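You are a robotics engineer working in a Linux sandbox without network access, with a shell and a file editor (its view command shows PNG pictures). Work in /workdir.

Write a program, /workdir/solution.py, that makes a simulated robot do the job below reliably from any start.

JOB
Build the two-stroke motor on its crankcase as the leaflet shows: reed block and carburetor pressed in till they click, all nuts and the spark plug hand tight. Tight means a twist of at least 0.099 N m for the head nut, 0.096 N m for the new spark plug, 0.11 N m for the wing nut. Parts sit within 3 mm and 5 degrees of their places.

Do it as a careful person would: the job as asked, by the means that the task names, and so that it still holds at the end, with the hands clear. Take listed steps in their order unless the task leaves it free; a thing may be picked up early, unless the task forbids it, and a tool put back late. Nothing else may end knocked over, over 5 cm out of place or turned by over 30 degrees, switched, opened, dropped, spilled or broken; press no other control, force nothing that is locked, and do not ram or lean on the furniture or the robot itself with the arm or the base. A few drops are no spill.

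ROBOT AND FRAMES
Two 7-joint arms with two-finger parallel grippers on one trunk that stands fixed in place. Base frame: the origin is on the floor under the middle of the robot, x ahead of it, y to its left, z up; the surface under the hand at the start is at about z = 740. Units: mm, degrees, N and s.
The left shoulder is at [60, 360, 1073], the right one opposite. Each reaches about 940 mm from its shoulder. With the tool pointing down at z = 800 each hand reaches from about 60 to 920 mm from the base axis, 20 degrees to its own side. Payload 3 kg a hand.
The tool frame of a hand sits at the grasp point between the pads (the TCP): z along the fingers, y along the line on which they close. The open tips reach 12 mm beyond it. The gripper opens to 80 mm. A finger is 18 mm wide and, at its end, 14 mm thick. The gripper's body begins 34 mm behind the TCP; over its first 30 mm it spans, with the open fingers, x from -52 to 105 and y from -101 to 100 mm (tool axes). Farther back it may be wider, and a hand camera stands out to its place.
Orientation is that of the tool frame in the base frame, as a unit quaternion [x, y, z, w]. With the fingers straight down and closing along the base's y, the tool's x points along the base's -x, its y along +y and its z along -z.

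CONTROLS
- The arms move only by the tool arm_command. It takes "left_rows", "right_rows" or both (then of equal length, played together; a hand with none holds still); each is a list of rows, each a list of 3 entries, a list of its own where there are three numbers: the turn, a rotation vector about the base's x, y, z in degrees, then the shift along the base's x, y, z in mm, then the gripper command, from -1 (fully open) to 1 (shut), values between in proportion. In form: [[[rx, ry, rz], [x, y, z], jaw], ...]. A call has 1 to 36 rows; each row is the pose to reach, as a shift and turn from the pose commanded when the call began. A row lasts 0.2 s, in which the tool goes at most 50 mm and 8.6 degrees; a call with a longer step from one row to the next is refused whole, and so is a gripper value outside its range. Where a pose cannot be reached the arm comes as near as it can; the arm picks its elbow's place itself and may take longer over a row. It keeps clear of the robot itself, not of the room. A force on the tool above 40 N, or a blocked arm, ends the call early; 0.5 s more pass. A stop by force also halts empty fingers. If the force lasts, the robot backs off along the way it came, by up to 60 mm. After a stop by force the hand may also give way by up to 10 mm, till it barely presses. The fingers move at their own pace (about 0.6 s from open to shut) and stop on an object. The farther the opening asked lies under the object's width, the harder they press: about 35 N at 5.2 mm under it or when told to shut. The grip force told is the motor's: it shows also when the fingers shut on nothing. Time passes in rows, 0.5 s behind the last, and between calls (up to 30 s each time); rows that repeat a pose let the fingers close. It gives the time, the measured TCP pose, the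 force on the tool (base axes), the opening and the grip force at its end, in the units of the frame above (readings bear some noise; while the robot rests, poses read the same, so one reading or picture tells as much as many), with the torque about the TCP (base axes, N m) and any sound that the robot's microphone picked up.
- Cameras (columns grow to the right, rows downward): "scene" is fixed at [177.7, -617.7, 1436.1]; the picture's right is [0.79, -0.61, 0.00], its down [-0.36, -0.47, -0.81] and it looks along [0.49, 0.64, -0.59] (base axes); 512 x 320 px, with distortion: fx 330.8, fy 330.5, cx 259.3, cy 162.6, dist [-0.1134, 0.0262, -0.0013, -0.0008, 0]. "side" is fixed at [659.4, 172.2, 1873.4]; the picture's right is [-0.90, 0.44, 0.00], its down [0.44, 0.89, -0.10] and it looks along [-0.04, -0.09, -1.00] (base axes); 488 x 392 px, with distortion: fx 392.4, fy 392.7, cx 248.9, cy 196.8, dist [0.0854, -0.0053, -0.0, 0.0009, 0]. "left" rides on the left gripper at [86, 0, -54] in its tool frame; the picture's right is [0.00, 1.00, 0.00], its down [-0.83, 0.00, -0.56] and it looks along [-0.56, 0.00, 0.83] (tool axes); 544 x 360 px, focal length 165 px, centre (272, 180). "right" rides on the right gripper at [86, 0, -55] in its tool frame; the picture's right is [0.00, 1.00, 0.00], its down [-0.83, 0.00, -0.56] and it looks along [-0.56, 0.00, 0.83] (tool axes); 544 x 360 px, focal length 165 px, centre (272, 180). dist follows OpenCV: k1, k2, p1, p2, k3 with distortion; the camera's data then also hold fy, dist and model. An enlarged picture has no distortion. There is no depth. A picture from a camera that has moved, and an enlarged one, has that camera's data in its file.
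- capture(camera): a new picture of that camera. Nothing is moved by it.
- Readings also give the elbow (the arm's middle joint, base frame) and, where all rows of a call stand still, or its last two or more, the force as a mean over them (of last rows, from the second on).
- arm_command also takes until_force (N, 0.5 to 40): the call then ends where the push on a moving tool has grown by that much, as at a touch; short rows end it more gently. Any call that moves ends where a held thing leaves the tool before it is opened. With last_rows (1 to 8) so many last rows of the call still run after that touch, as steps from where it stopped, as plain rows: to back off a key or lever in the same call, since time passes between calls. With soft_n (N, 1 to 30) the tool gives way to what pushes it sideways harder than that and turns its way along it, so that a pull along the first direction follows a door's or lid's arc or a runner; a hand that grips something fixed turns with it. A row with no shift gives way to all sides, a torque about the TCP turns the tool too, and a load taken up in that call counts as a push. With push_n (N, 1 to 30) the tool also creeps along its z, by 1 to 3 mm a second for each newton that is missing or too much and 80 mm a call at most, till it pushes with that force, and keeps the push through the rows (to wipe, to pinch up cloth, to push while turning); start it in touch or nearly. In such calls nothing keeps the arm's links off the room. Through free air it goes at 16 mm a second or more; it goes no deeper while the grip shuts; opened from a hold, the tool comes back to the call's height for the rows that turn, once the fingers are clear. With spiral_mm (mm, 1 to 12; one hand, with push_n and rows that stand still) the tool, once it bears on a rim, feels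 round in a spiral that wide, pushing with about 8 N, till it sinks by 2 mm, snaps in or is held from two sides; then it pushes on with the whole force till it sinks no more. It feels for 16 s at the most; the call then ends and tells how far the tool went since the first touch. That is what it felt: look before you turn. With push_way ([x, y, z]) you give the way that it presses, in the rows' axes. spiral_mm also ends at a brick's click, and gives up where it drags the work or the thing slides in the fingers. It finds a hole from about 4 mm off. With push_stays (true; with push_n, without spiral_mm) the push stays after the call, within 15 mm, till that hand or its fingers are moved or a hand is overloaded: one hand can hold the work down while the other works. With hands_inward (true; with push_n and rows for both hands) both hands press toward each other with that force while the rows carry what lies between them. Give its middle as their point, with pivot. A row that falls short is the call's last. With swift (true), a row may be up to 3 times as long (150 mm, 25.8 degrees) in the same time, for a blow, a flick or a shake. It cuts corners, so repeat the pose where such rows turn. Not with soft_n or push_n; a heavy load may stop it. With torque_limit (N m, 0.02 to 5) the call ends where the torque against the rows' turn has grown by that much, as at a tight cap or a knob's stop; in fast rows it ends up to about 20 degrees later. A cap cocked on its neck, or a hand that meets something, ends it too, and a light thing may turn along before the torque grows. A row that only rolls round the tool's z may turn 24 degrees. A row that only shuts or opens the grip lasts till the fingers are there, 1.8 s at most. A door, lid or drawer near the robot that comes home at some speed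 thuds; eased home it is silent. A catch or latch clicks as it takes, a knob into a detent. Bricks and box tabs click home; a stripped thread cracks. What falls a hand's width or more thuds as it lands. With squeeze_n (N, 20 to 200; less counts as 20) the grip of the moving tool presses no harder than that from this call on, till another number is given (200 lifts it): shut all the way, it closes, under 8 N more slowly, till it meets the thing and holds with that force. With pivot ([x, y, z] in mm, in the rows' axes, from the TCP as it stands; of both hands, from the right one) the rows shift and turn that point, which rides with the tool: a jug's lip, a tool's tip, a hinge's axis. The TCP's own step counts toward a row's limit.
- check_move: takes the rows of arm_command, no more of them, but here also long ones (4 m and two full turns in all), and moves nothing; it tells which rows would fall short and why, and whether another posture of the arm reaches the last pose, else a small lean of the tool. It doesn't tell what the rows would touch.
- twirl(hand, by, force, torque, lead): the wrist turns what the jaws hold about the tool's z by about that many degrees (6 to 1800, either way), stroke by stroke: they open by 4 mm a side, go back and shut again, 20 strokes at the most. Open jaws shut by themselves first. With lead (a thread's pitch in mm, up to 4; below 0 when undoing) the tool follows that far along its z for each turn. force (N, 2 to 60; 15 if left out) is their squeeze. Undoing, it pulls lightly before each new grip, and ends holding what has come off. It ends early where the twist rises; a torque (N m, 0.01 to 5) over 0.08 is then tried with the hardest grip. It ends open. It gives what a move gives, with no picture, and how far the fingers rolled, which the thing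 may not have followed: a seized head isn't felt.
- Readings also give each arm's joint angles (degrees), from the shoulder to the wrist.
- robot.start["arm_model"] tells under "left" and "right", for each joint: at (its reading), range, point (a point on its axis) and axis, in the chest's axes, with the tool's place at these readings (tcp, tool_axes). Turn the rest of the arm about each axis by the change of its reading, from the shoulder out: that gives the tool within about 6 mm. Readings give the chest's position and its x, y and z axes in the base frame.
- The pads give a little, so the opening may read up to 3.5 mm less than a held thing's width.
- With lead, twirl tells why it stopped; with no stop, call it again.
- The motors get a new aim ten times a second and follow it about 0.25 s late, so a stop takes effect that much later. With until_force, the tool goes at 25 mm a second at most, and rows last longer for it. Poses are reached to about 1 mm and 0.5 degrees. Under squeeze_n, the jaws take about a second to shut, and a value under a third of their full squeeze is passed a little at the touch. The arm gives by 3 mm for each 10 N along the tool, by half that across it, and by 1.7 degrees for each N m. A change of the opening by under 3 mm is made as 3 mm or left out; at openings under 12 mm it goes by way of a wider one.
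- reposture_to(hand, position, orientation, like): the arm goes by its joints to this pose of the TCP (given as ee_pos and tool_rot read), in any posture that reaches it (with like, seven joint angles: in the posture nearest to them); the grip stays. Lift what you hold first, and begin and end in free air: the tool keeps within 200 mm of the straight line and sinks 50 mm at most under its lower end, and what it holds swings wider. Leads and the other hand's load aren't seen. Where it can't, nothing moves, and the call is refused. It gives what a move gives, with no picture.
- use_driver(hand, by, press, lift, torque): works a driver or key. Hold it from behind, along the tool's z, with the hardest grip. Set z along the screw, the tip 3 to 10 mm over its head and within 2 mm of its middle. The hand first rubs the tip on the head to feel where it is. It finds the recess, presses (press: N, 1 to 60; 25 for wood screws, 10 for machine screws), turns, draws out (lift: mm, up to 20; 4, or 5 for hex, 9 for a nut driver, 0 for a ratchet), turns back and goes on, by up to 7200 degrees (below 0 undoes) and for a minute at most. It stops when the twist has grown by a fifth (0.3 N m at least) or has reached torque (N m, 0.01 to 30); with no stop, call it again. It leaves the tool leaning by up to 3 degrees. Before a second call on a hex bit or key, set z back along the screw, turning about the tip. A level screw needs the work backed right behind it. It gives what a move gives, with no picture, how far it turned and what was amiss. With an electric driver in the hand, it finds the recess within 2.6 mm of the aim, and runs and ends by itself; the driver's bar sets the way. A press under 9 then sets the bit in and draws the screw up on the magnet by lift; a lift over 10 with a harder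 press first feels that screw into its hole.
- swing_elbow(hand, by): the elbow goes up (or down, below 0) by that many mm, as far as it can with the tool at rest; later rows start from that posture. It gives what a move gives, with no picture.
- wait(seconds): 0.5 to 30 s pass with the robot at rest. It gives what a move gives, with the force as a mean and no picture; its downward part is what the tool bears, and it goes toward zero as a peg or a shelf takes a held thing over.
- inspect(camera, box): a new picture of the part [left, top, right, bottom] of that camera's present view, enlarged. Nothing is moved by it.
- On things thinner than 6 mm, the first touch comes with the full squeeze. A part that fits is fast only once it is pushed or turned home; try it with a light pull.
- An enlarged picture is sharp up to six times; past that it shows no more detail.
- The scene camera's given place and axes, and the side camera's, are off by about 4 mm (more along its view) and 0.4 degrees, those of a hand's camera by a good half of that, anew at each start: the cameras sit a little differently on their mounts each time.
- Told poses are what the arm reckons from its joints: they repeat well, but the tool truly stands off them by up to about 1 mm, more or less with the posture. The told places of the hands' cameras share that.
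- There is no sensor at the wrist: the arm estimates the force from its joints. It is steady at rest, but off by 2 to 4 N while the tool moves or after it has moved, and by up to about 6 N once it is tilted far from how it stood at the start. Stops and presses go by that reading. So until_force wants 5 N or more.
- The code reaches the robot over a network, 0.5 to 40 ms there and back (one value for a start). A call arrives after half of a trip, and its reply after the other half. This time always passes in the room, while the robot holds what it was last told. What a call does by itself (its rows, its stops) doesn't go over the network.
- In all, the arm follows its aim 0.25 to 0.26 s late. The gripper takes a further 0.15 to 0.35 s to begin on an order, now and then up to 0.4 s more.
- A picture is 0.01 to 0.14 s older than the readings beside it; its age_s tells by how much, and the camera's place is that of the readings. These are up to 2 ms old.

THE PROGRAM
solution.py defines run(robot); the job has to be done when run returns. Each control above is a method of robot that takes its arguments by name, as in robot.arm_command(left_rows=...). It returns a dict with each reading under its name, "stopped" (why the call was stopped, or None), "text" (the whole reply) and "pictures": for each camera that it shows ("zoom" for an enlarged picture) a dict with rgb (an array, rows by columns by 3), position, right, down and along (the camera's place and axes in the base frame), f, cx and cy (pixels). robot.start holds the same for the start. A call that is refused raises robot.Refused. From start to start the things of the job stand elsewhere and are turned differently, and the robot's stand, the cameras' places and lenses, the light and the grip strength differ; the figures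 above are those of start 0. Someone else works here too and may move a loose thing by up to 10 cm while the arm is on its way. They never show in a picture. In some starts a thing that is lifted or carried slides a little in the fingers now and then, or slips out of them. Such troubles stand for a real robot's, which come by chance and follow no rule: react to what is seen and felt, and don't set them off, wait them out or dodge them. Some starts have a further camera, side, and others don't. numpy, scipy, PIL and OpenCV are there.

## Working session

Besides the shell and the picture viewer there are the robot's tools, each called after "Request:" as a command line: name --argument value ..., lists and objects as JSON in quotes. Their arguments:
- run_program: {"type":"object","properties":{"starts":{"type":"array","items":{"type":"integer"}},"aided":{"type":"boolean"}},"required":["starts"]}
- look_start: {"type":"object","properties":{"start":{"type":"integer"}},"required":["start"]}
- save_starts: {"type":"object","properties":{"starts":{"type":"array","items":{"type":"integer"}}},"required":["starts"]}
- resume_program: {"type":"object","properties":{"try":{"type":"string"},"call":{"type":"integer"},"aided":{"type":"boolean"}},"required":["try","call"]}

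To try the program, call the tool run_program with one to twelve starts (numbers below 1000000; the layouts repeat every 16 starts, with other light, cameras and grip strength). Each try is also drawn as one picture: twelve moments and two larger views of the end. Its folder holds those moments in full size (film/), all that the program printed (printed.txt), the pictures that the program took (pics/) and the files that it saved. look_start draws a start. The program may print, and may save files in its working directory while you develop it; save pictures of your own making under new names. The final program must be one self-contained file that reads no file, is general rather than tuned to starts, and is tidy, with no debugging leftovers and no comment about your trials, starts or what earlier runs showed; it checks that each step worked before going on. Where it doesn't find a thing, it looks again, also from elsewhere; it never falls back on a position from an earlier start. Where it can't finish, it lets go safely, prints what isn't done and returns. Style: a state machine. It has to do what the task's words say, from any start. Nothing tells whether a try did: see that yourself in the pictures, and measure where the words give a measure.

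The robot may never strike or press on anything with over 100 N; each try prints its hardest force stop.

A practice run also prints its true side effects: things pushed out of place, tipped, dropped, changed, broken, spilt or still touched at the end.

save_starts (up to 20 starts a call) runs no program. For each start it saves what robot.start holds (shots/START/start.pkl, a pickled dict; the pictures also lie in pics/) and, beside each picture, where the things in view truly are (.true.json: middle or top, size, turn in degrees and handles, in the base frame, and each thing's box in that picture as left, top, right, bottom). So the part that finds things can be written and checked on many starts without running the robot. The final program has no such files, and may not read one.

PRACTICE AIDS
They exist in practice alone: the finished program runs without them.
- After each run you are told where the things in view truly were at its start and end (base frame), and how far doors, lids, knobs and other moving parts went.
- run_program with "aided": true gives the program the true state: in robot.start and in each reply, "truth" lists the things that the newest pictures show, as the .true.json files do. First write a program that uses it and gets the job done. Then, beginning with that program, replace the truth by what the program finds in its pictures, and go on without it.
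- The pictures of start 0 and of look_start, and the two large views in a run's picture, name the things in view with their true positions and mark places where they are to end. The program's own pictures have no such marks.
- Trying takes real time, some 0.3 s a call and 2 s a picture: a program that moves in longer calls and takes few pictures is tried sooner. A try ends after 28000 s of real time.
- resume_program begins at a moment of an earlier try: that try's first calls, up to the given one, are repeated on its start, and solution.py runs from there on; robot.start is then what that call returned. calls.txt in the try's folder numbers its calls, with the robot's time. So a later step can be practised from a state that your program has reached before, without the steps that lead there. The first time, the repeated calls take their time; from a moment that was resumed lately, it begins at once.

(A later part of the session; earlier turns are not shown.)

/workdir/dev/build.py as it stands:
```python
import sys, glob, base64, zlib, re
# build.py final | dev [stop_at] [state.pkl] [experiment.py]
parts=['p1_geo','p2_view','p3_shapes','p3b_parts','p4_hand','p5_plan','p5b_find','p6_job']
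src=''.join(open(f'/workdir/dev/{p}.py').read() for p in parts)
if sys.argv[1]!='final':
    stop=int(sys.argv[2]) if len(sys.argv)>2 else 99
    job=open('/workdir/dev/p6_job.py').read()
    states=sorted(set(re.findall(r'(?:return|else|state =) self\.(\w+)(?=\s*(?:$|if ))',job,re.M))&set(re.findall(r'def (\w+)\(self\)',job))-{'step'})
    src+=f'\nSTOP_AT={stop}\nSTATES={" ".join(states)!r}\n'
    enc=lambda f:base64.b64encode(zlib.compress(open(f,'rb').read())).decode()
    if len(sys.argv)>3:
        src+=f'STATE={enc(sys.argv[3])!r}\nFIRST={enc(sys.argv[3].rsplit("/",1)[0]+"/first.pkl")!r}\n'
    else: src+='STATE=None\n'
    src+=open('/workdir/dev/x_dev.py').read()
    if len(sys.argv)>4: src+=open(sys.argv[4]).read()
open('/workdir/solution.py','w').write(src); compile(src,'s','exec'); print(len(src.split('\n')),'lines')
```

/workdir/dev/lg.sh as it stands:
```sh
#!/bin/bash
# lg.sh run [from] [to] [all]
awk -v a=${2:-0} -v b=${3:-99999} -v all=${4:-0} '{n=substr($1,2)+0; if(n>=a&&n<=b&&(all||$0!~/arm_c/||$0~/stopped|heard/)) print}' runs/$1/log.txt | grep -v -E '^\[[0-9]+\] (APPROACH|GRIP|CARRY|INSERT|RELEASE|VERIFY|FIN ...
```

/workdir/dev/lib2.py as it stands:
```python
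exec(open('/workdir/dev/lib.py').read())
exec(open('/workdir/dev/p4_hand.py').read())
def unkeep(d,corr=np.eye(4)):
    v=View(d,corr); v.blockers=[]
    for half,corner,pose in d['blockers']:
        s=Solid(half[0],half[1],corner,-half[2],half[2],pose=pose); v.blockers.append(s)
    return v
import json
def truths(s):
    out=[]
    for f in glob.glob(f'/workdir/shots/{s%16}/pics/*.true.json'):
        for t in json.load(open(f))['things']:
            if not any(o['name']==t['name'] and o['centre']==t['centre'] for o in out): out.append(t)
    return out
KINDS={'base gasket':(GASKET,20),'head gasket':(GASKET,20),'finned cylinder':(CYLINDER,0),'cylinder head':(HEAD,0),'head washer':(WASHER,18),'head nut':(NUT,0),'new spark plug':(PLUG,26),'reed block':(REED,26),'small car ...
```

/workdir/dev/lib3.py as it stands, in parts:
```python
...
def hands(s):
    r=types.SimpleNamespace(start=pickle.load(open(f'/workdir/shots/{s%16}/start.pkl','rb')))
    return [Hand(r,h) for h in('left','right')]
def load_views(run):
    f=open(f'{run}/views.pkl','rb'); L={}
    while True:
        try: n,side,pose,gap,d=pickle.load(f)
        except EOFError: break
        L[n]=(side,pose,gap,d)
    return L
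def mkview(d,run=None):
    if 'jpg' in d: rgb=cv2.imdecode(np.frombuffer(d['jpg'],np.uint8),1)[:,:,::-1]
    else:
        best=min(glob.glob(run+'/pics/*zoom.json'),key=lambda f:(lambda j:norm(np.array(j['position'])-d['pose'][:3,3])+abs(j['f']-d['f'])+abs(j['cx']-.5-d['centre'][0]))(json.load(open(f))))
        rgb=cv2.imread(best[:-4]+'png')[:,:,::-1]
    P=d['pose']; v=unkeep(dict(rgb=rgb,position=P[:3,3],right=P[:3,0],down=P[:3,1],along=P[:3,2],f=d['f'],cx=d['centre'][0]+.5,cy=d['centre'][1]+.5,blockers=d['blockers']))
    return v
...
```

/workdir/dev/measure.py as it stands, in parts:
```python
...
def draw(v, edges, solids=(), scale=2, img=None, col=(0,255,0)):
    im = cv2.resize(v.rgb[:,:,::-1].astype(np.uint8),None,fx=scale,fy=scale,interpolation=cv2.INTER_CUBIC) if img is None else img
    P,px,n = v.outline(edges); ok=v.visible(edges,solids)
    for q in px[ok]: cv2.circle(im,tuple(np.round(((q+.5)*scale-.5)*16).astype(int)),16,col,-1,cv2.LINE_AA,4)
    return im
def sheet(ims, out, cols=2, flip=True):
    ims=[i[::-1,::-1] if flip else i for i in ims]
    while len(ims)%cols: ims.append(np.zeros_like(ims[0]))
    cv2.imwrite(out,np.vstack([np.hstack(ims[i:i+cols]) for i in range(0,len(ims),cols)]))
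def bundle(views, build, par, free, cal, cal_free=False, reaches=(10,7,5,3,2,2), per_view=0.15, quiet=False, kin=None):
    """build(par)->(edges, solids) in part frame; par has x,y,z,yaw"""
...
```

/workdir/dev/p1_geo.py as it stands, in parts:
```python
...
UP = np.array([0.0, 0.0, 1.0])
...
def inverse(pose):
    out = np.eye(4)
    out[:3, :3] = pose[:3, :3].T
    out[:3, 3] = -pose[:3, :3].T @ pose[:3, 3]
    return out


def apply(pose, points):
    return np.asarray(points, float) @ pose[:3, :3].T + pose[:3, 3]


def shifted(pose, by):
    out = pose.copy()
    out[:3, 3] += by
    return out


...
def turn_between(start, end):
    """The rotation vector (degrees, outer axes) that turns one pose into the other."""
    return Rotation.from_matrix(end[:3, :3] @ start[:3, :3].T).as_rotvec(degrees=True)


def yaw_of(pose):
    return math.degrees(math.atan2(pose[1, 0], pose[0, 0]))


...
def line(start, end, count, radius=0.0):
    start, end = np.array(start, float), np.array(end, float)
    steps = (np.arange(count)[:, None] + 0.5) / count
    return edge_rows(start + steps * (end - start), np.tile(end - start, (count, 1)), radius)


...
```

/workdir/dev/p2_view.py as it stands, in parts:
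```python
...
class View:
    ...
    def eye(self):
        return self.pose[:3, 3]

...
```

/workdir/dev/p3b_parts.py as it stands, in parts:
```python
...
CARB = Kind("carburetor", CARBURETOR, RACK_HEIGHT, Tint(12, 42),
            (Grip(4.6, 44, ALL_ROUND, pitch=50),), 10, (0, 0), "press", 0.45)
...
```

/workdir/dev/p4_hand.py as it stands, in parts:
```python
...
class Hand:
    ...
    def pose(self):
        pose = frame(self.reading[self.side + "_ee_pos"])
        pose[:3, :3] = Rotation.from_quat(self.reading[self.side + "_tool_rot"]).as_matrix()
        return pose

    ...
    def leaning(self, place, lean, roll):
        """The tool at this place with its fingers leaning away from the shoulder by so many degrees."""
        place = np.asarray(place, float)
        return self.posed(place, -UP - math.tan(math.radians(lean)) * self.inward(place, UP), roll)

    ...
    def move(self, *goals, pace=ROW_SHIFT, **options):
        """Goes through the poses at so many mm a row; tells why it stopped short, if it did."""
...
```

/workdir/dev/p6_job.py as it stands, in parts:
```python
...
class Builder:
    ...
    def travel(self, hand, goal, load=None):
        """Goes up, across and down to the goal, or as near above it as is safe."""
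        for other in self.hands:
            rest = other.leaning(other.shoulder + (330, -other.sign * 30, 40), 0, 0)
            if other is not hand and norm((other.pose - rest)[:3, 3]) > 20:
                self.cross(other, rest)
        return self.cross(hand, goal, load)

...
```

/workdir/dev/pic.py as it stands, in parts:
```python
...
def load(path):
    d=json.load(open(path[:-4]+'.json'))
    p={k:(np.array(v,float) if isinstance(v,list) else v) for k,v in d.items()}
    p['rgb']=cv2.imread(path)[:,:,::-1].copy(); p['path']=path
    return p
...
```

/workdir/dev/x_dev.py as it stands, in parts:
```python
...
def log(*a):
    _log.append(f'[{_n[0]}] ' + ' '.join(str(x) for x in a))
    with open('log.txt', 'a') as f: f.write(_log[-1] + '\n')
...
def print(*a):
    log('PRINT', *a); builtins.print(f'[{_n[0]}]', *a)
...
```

```bash
cd /workdir; cat > dev/t13.py <<'E'
exec(open('/workdir/dev/lib3.py').read())
def fing(g,p):
    E=[]
    for s in(-1,1):
        y=s*g/2; w=p['w']; t=p['t']; zt=p['zt']
        E+=[line((w,y+s,12),(w,y+s*(t-1),12),5),line((w,y+s*2,zt),(w,y+s*(t-1),zt),5),line((-w,y+s*2,zt),(-w,y+s*(t-1),zt),5),
            line((-8,y,12),(-4,y,12),3),line((4,y,12),(8,y,12),3),line((w,y+s*t,zt+1),(w,y+s*t,11),8),line((-w,y,zt+1),(-w,y,-4),3),line((-w,y,4),(-w,y,11),3)]
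    return np.vstack(E)
ims=[]
for s,ns in ((2,(271,273)),(4,(176,178)),(0,(127,129)),(6,(49,51))):
    run=f'runs/010_start{s}'; L=load_views(run)
    for n in ns[:1]:
        side,tool,gap,d=L[n]; v=mkview(d); v.blockers=[]; v.told=inverse(tool)@v.pose; 
        p,c,E,S=bundle([v],lambda p:(fing(gap,p),[]),dict(x=0,y=1.5 if s==2 else -1.5,z=0,yaw=0,w=9,t=10,zt=-8),['x','y','z','t','zt'],np.zeros(6),per_view=0.001,reaches=(14,10,7,5,3,2,2))
        ims.append(draw(v,E,(),1.4))
sheet(ims,'pics/m.png')
E
python dev/t13.py
```

```text
{'x': -1.98, 'y': 1.32, 'z': -0.19, 't': 10.06, 'zt': -7.24}
 cal [0. 0. 0. 0. 0. 0.]  med res [0.66] offs [0.]
{'x': -0.52, 'y': -1.34, 'z': 1.61, 't': 9.21, 'zt': -8.27}
 cal [0. 0. 0. 0. 0. 0.]  med res [0.5] offs [0.]
{'x': 0.2, 'y': 0.96, 'z': -3.16, 't': 8.91, 'zt': -2.62}
 cal [0. 0. 0. 0. 0. 0.]  med res [0.41] offs [0.]
{'x': 1.05, 'y': -1.26, 'z': 0.79, 't': 10.0, 'zt': -7.6}
 cal [0. 0. 0. 0. 0. 0.]  med res [0.56] offs [0.]
```

View /workdir/pics/m.png

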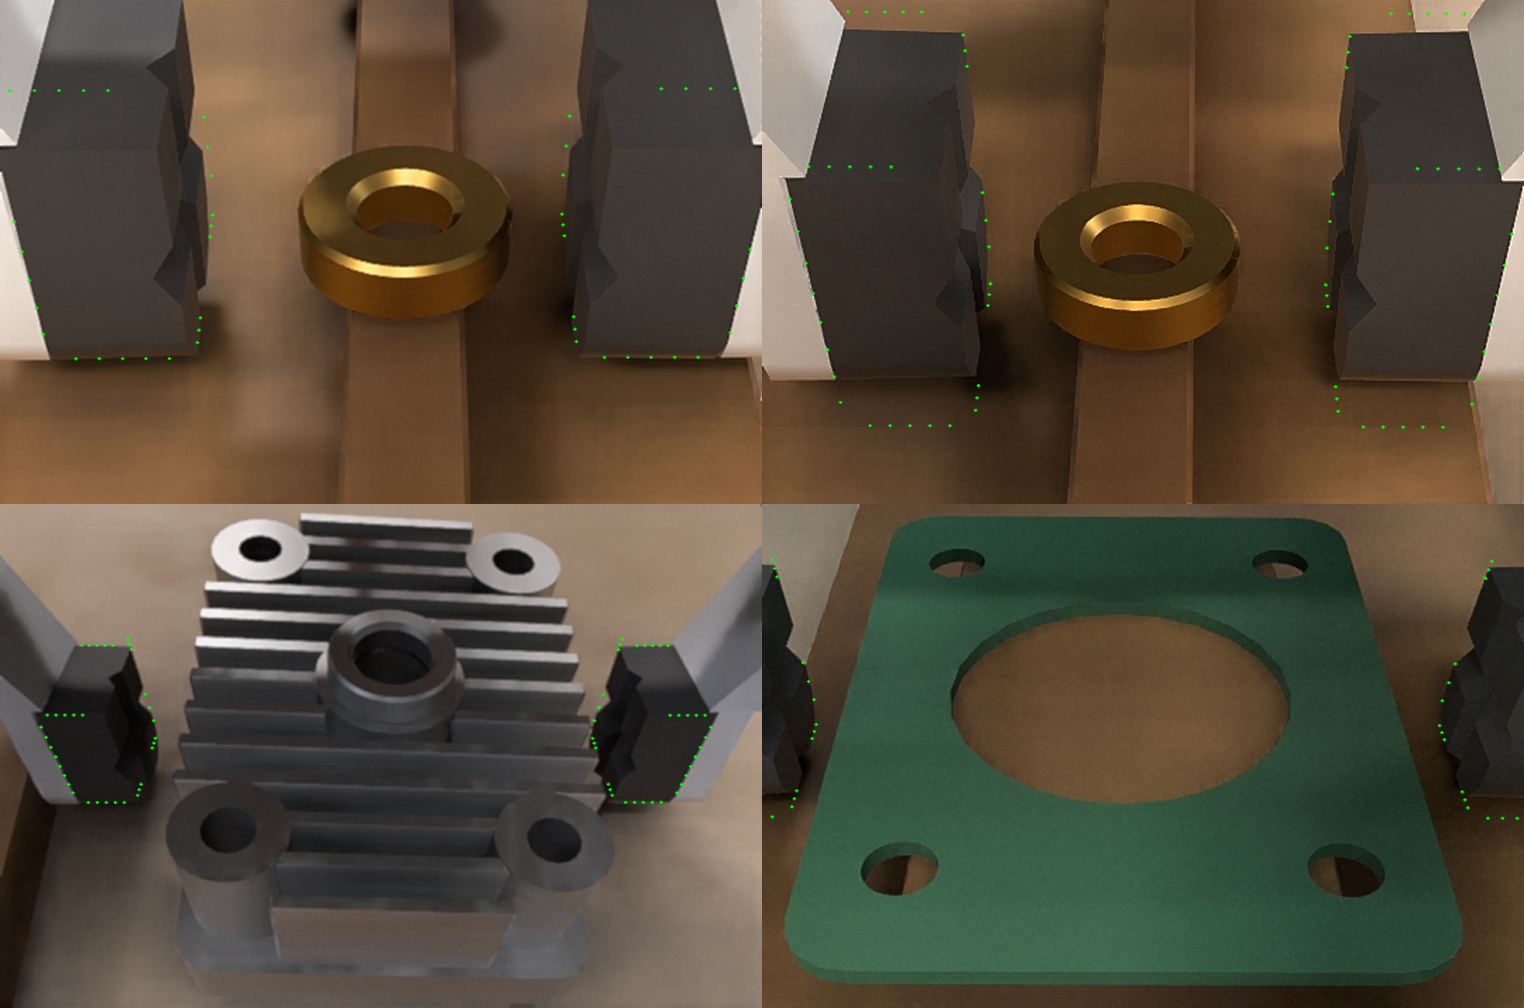

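```bash
cd /workdir; cat > dev/t13.py <<'E'
exec(open('/workdir/dev/lib3.py').read())
def fing(g,p):
    E=[]
    for s in(-1,1):
        y=s*g/2; w=p['w']; t=p['t']; zt=p['zt']; zb=p['zb']
        E+=[line((w,y+s*2,zb),(w,y+s*(t-1),zb),5),line((w,y+s*2,zt),(w,y+s*(t-1),zt),5),line((-w,y+s*2,zt),(-w,y+s*(t-1),zt),5),
            line((w,y+s*t,zt+1),(w,y+s*t,zb-1),8),line((-w,y,zt+.5),(-w,y,zt+3),4),line((-w,y,zb-4),(-w,y,zb-2),4)]
    return np.vstack(E)
ims=[]
for s,ns in ((2,(271,244)),(4,(176,125)),(0,(127,)),(6,(75,))):
    run=f'runs/010_start{s}'; L=load_views(run)
    for n in ns:
        if n not in L: n+=1
        side,tool,gap,d=L[n]; v=mkview(d); v.blockers=[]; v.told=inverse(tool)@v.pose; 
        p,c,E,S=bundle([v],lambda p:(fing(gap,p),[]),dict(x=0,y=1.5 if s==2 else -1.5 if s else 1,z=0,yaw=0,w=8.7,t=9.5,zt=-5.8,zb=9),['x','y','t','zt','zb','w'],np.zeros(6),per_view=0.001,reaches=(14,10,7,5,3,2,2))
        ims.append(draw(v,E,(),1))
sheet(ims,'pics/m.png',3)
E
python dev/t13.py | grep -v cal
```

```text
{'x': -1.83, 'y': 1.35, 't': 11.2, 'zt': -1.37, 'zb': 14.95, 'w': 5.11}
{'x': 0.54, 'y': 1.22, 't': 9.2, 'zt': -4.79, 'zb': 10.06, 'w': 8.72}
{'x': -1.08, 'y': -1.33, 't': 9.43, 'zt': -5.21, 'zb': 9.99, 'w': 8.84}
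{'x': -0.34, 'y': -1.59, 't': 9.34, 'zt': -4.8, 'zb': 10.03, 'w': 8.85}
{'x': 0.2, 'y': 0.97, 't': 9.07, 'zt': -5.84, 'zb': 8.97, 'w': 8.75}
{'x': 0.38, 'y': -1.2, 't': 9.18, 'zt': -4.76, 'zb': 10.36, 'w': 8.81}
```

View /workdir/pics/m.png

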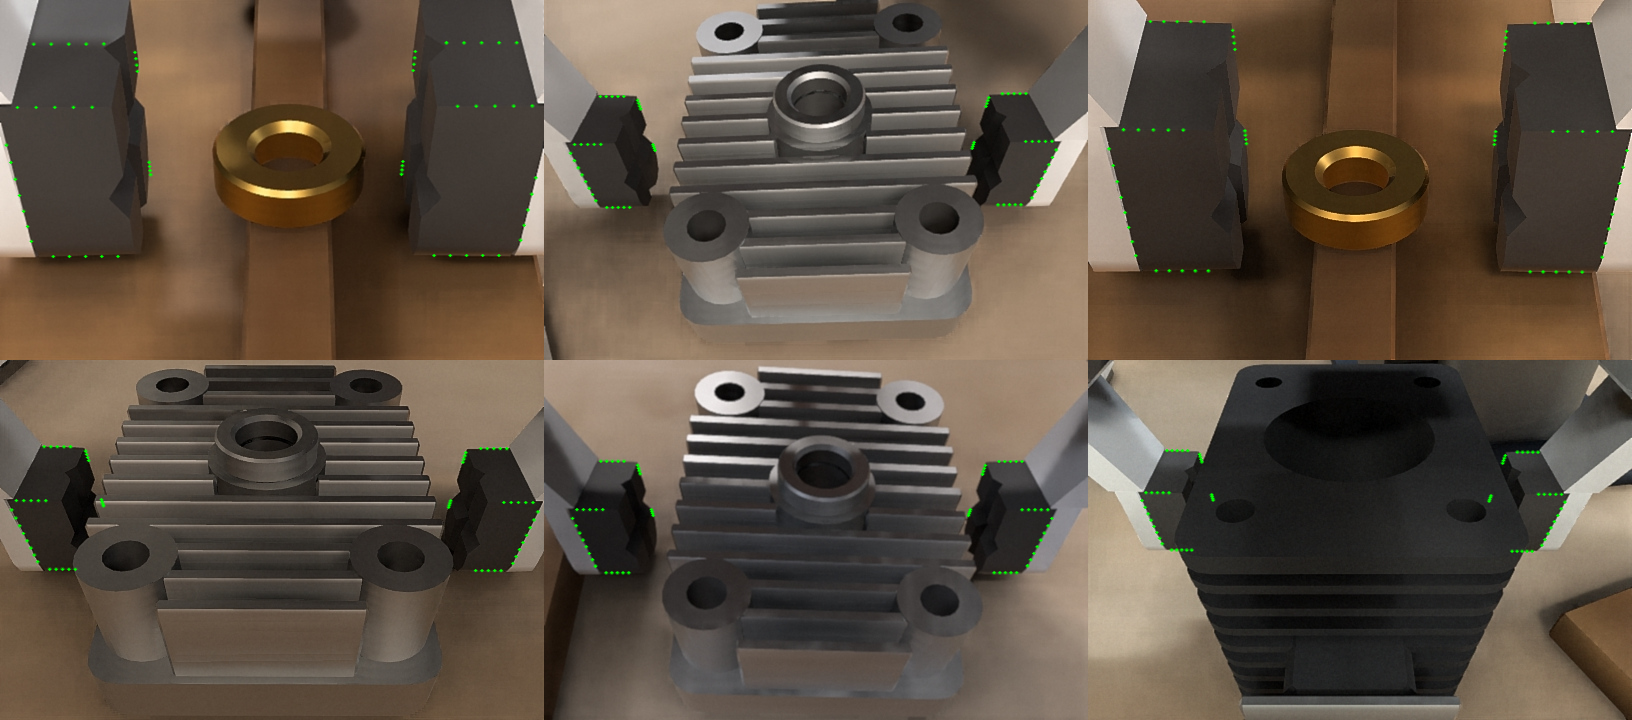

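```bash
cd /workdir; cat > dev/t14.py <<'E'
exec(open('/workdir/dev/lib3.py').read())
run='runs/010_start4'; L=load_views(run); ref=None
for n,(side,tool,gap,d) in L.items():
    if side!='left' or n<140: continue
    m=inverse(tool)@d['pose']
    if ref is None: ref=m
    e=inverse(ref)@m
    print(n,e[:3,3],turn_between(ref,m),round(d['f'],1),d['centre'], 'tcp px',(lambda l:l[:2]/l[2]*990)(apply(inverse(m),(0,0,6))))
E
python dev/t14.py; cat runs/010_start4/pics/$(ls runs/010_start4/pics | grep json | tail -1)
```

```text
145 [0. 0. 0.] [0. 0. 0.] 628.7 [268.6 197.4] tcp px [ 29.21 369.16]
147 [ 0.24 -0.16 -0.01] [-0.03  0.05 -0.02] 989.2 [251.4 206.5] tcp px [ 26.14 371.78]
151 [ 0.31  0.19 -0.18] [ 0.14  0.05 -0.11] 989.5 [ 254.7 -188.3] tcp px [ 25.9  367.78]
153 [ 0.21  0.19 -0.18] [ 0.13  0.05 -0.1 ] 989.2 [ 253.8 -191.8] tcp px [ 27.   367.77]
156 [ 0.11 -1.13 -0.91] [ 0.03  0.08 -0.01] 989.2 [ 263.4 -193. ] tcp px [ 28.07 378.69]
157 [ 0.02 -1.04 -0.97] [-0.01  0.07  0.01] 403.0 [295.7 255.4] tcp px [ 28.78 377.33]
159 [ 0.17 -1.04 -1.11] [-0.06  0.11  0.01] 343.0 [285.6 220.4] tcp px [ 26.67 377.54]
160 [ 0.23 -0.79 -0.49] [-0.1   0.17  0.01] 989.5 [ 264.9 -182.3] tcp px [ 25.9  378.59]
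170 [ 0.34 -1.3  -1.16] [ 0.05  0.05 -0.03] 989.2 [276.6 101.5] tcp px [ 25.65 378.81]
172 [0.18 0.15 0.15] [ 0.02  0.15 -0.07] 989.5 [255.3 205.3] tcp px [ 26.62 371.16]
176 [ 0.4   0.31 -0.17] [0.07 0.05 0.02] 989.2 [ 249.  -194.2] tcp px [ 26.12 366.41]
178 [ 0.5   0.23 -0.23] [0.06 0.04 0.02] 989.2 [ 249.6 -200.2] tcp px [ 25.08 366.87]
181 [ 0.04 -1.68 -0.98] [-0.03  0.   -0.  ] 989.2 [ 253.8 -200.8] tcp px [ 28.12 382.25]
182 [-0.1  -1.71 -1.  ] [-0.03  0.    0.02] 454.5 [345.9 151.9] tcp px [ 29.84 382.58]
184 [ 0.17 -1.32 -0.88] [ 0.03 -0.   -0.08] 392.1 [346.9 122.4] tcp px [ 26.34 379.02]
185 [ 0.47 -1.73 -0.83] [ 0.03  0.01 -0.08] 989.2 [ 256.2 -185.2] tcp px [ 23.35 383.56]
{"position": [638.8, 150.1, 974.7], "right": [0.5037, 0.8636, -0.0236], "down": [0.68, -0.3795, 0.6272], "along": [0.5327, -0.332, -0.7784], "f": 989.2, "cx": 256.7, "cy": -184.7, "age_s": 0.05}
```

```bash
cd /workdir; cat > dev/t14.py <<'E'
exec(open('/workdir/dev/lib3.py').read())
for s in (4,0,2):
  run=f'runs/010_start{s}'; L=load_views(run)
  st=pickle.load(open(sorted(glob.glob(run+'/state_*'))[0],'rb')); C=st['hands'][0][0]
  A=[];B=[];N=[]
  for n,(side,tool,gap,d) in L.items():
    if side!='left': continue
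    told=d['pose']@(inverse(C) if n>14 else np.eye(4))
    A.append(np.hstack([tool[:3,:3],np.eye(3)])); B.append(told[:3,3]-tool[:3,3]); N.append((n,yaw_of(tool),(inverse(tool)@told)[:3,3]))
  x=np.linalg.lstsq(np.vstack(A),np.concatenate(B),rcond=None)[0]
  print(s,x,'rms',np.std(np.array(B)-np.array(A)@x,axis=0))
  if s==4:
    for (n,y,m),a,b in list(zip(N,A,B))[::2]: print(n,round(y),m,b-a@x)
E
python dev/t14.py
```

```text
4 [ 85.67  -0.03 -54.54  -1.44  -0.84  -0.24] rms [0.18 0.17 0.24]
3 155 [ 86.99  -1.29 -54.39] [-0.29  0.25  0.1 ]
7 155 [ 86.47  -1.26 -54.93] [0.11 0.09 0.17]
11 6 [ 84.38   0.54 -54.1 ] [ 0.21  0.14 -0.21]
43 180 [ 86.86  -0.83 -53.94] [ 0.18  0.04 -0.21]
49 89 [ 84.64  -1.56 -54.46] [-0.1  -0.17  0.16]
54 90 [ 84.96  -1.48 -54.66] [-0.02  0.14  0.37]
57 90 [ 84.85  -1.7  -54.64] [-0.23  0.01  0.36]
67 90 [ 85.04  -1.76 -54.15] [-0.3   0.23 -0.14]
73 85 [ 84.86  -1.3  -54.48] [0.1  0.14 0.18]
78 90 [ 84.71  -1.35 -54.7 ] [ 0.12 -0.13  0.4 ]
81 90 [ 84.32  -1.46 -54.62] [-0.   -0.51  0.32]
93 90 [ 84.84  -1.54 -54.44] [-0.08  0.02  0.14]
99 89 [ 84.86  -1.44 -53.86] [ 0.02  0.04 -0.43]
104 90 [ 84.63  -1.63 -54.04] [-0.15 -0.21 -0.27]
107 90 [ 84.83  -1.58 -54.08] [-0.11  0.   -0.25]
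119 90 [ 84.77  -1.4  -53.91] [ 0.07 -0.05 -0.41]
125 106 [ 85.34  -1.46 -54.06] [ 0.14  0.14 -0.24]
130 90 [ 84.75  -1.44 -54.46] [ 0.02 -0.08  0.16]
133 90 [ 84.84  -1.15 -54.27] [ 0.31  0.01 -0.04]
145 90 [ 84.96  -1.64 -54.18] [-0.17  0.13 -0.12]
151 90 [ 84.91  -1.33 -54.43] [0.13 0.08 0.12]
156 150 [ 86.41  -1.53 -54.3 ] [ 0.04 -0.08 -0.01]
159 150 [ 86.45  -1.46 -54.51] [ 0.05 -0.02  0.2 ]
170 150 [ 86.69  -1.3  -54.41] [-0.09  0.26  0.11]
176 90 [ 84.8   -1.24 -54.5 ] [ 0.22 -0.03  0.2 ]
181 150 [ 86.9   -1.6  -54.05] [-0.39  0.05 -0.26]
184 150 [ 86.54  -1.47 -54.16] [-0.02  0.01 -0.17]
0 [ 85.67  -0.01 -54.37  -1.3    0.72  -0.05] rms [0.2  0.18 0.15]
2 [ 85.67  -0.01 -54.58   1.45   0.13  -0.3 ] rms [0.2  0.21 0.2 ]
```

```bash
cd /workdir; cat > dev/ed.py <<'E'
def sub(p,a,b):
    p='/workdir/dev/'+p+'.py'; s=open(p).read(); assert s.count(a)==1,(p,a,s.count(a)); open(p,'w').write(s.replace(a,b))
def cut(p,a,b,new):
    """replace from the start of a up to (not including) b"""
    p='/workdir/dev/'+p+'.py'; s=open(p).read(); assert s.count(a)==1,(p,a,s.count(a)); i=s.index(a); j=s.index(b,i+1) if b else len(s); open(p,'w').write(s[:i]+new+s[j:])
E
cat > dev/e1.py <<'E'

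def EXPERIMENT(self):
    h = self.hands[0]
    r = h.robot.inspect(camera='left', box=[100, 100, 300, 230]); log(list(r.keys()))
    h.asked_gap = 30
    for xy in ((560, 130), (620, 30)):
        p = h.leaning((*xy, 770), 0, 0)
        self.travel(h, p)
        h.move(shifted(p, -15 * UP), pace=3)
        h.move(shifted(p, -25 * UP), pace=0.3, until_force=5)
        h.move(shifted(h.pose, -1 * UP), pace=0.3)
        h.move(shifted(p, 10 * UP), pace=10)
    h = self.hands[1]
    t = [t for t in self.loose if t.kind is CARB][0]
    h.asked_gap = 30
    p = h.leaning(t.pose[:3, 3] + 70 * UP, 25, 0)
    self.travel(h, shifted(p, 50 * UP))
    return None
E
python dev/build.py dev 9 runs/010_start6/state_121.pkl dev/e1.py
```

```text
1467 lines
```

Request:
resume_program --try "010_start6" --call 121 --aided true

```text
start 6: the program ran to its end; ended at 233 s after 14 calls; force stops 0; side effects: none; picture: runs/011_start6/film.png
truly, at the start (base frame, mm): base gasket middle [676.0, 389.0, 761.0], turned -75.0 degrees; finned cylinder middle [821.0, 212.0, 766.0], turned -99.0 degrees; head gasket middle [706.0, 273.0, 761.0], turned -75.0 degrees; cylinder head middle [860.0, 356.0, 754.0], turned -85.0 degrees; head washer middle [615.0, 337.0, 760.0], turned -75.0 degrees; head washer middle [628.0, 289.0, 760.0], turned -75.0 degrees; head washer middle [641.0, 240.0, 760.0], turned -75.0 degrees; filter dish middle [770.0, -127.0, 745.0], turned -78.0 degrees; pleated filter middle [790.0, -216.0, 754.0], turned -80.0 degrees; filter cover middle [737.0, -356.0, 745.0], turned -96.0 degrees; head nut middle [630.0, -110.0, 746.0], turned -108.0 degrees; head nut middle [556.0, -66.0, 746.0], turned -38.0 degrees; head nut middle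 [709.0, -250.0, 746.0], turned -82.0 degrees; head nut middle [627.0, -188.0, 746.0], turned -62.0 degrees; new spark plug middle [899.0, -150.0, 789.0], turned -102.0 degrees; reed block middle [885.0, -214.0, 766.0], turned -102.0 degrees
truly, at the end (base frame, mm): base gasket middle [735.0, 81.0, 821.0], turned -90.0 degrees; finned cylinder middle [735.0, 89.0, 848.0], turned -90.0 degrees; head gasket middle [735.0, 81.0, 874.0], turned -90.0 degrees; cylinder head middle [860.0, 356.0, 754.0], turned -85.0 degrees; filter dish middle [770.0, -127.0, 745.0], turned -78.0 degrees; pleated filter middle [790.0, -216.0, 754.0], turned -80.0 degrees; filter cover middle [737.0, -356.0, 745.0], turned -96.0 degrees; head nut middle [630.0, -110.0, 746.0], turned -108.0 degrees; head nut middle [556.0, -66.0, 746.0], turned -38.0 degrees; head nut middle [709.0, -250.0, 746.0], turned -82.0 degrees; head nut middle [627.0, -188.0, 746.0], turned -62.0 degrees; new spark plug middle [899.0, -150.0, 789.0], turned -102.0 degrees; reed block middle [885.0, -214.0, 766.0], turned -102.0 degrees; small carburetor middle [867.0, -299.0, 804.0], turned -102.0 degrees; wing nut middle [614.0, -315.0, 749.0], turned -61.0 degrees; parts block middle [883.0, -226.0, 753.0], turned -102.0 degrees
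```

```bash
cd /workdir; dev/lg.sh 011_start6 0 999 1; python - <<'E'
import pickle
d=pickle.load(open('runs/010_start6/state_121.pkl','rb')); print([e[:3,3] for e in d['engine']])
E
```

```text
[123] ['stopped', 'text', '2.72 times; it has an f, cx and cy of its own', 'truth', 'pictures']
[124] arm_c l 15 [560.8, 130.2, 769.6] F [0.6, -0.1, 2.2] M [-0.05, 0.14, 0.13] gap 29.7 0.0 t 204.3 
[125] arm_c l 5 [560.3, 129.6, 755.0] F [0.3, 0.0, 2.6] M [0.04, 0.14, 0.16] gap 29.7 0.0 t 205.8 
[126] arm_c l 34 {'until_force': 5} [559.3, 129.9, 752.5] F [3.2, 1.2, 1.6] M [-0.04, 0.3, 0.12] gap 29.7 0.0 t 209.4 stopped in row 16 (left hand): the force on the tool changed by as much as was asked; the commanded pose now lie
[127] arm_c l 4 [559.4, 129.9, 752.5] F [2.8, 1.1, 3.7] M [-0.02, 0.3, 0.1] gap 29.7 0.0 t 210.7 
[128] arm_c l 3 [559.7, 129.7, 778.4] F [1.6, 0.2, -0.4] M [-0.02, -0.02, -0.13] gap 29.7 0.1 t 211.8 
[129] arm_c l 5 [620.3, 30.3, 807.3] F [1.4, -0.9, 2.3] M [0.07, 0.05, 0.09] gap 29.7 0.0 t 213.4 
[130] arm_c l 18 [619.9, 29.8, 755.7] F [0.8, -0.5, 1.3] M [-0.1, 0.03, -0.01] gap 29.7 0.1 t 217.5 
[131] arm_c l 36 {'until_force': 5} [620.0, 29.8, 752.6] F [0.8, 0.1, 2.5] M [0.14, -0.02, 0.1] gap 29.7 0.0 t 221.3 stopped in row 17 (left hand): the force on the tool changed by as much as was asked; the commanded pose now lies
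[132] arm_c l 4 [620.0, 29.7, 752.6] F [0.4, 0.4, 5.0] M [0.1, 0.04, 0.08] gap 29.9 0.0 t 222.6 
[133] arm_c l 3 [619.7, 30.2, 778.4] F [2.1, -0.8, 0.2] M [-0.02, 0.26, -0.21] gap 29.7 0.1 t 223.7 
[134] arm_c l 18 [390.8, 329.5, 1113.4] F [2.7, -0.4, -0.2] M [0.02, 0.19, -0.06] gap 29.7 0.1 t 227.9 
[135] arm_c r 18 [870.2, -285.4, 885.6] F [0.1, 0.6, -2.9] M [-0.06, -0.01, 0.09] gap 29.4 0.0 t 232.7 
[135] END 24
[array([734.08463818,  80.56234768, 819.26584809]), array([734.80649546,  79.8345893 , 819.56416565])]
```

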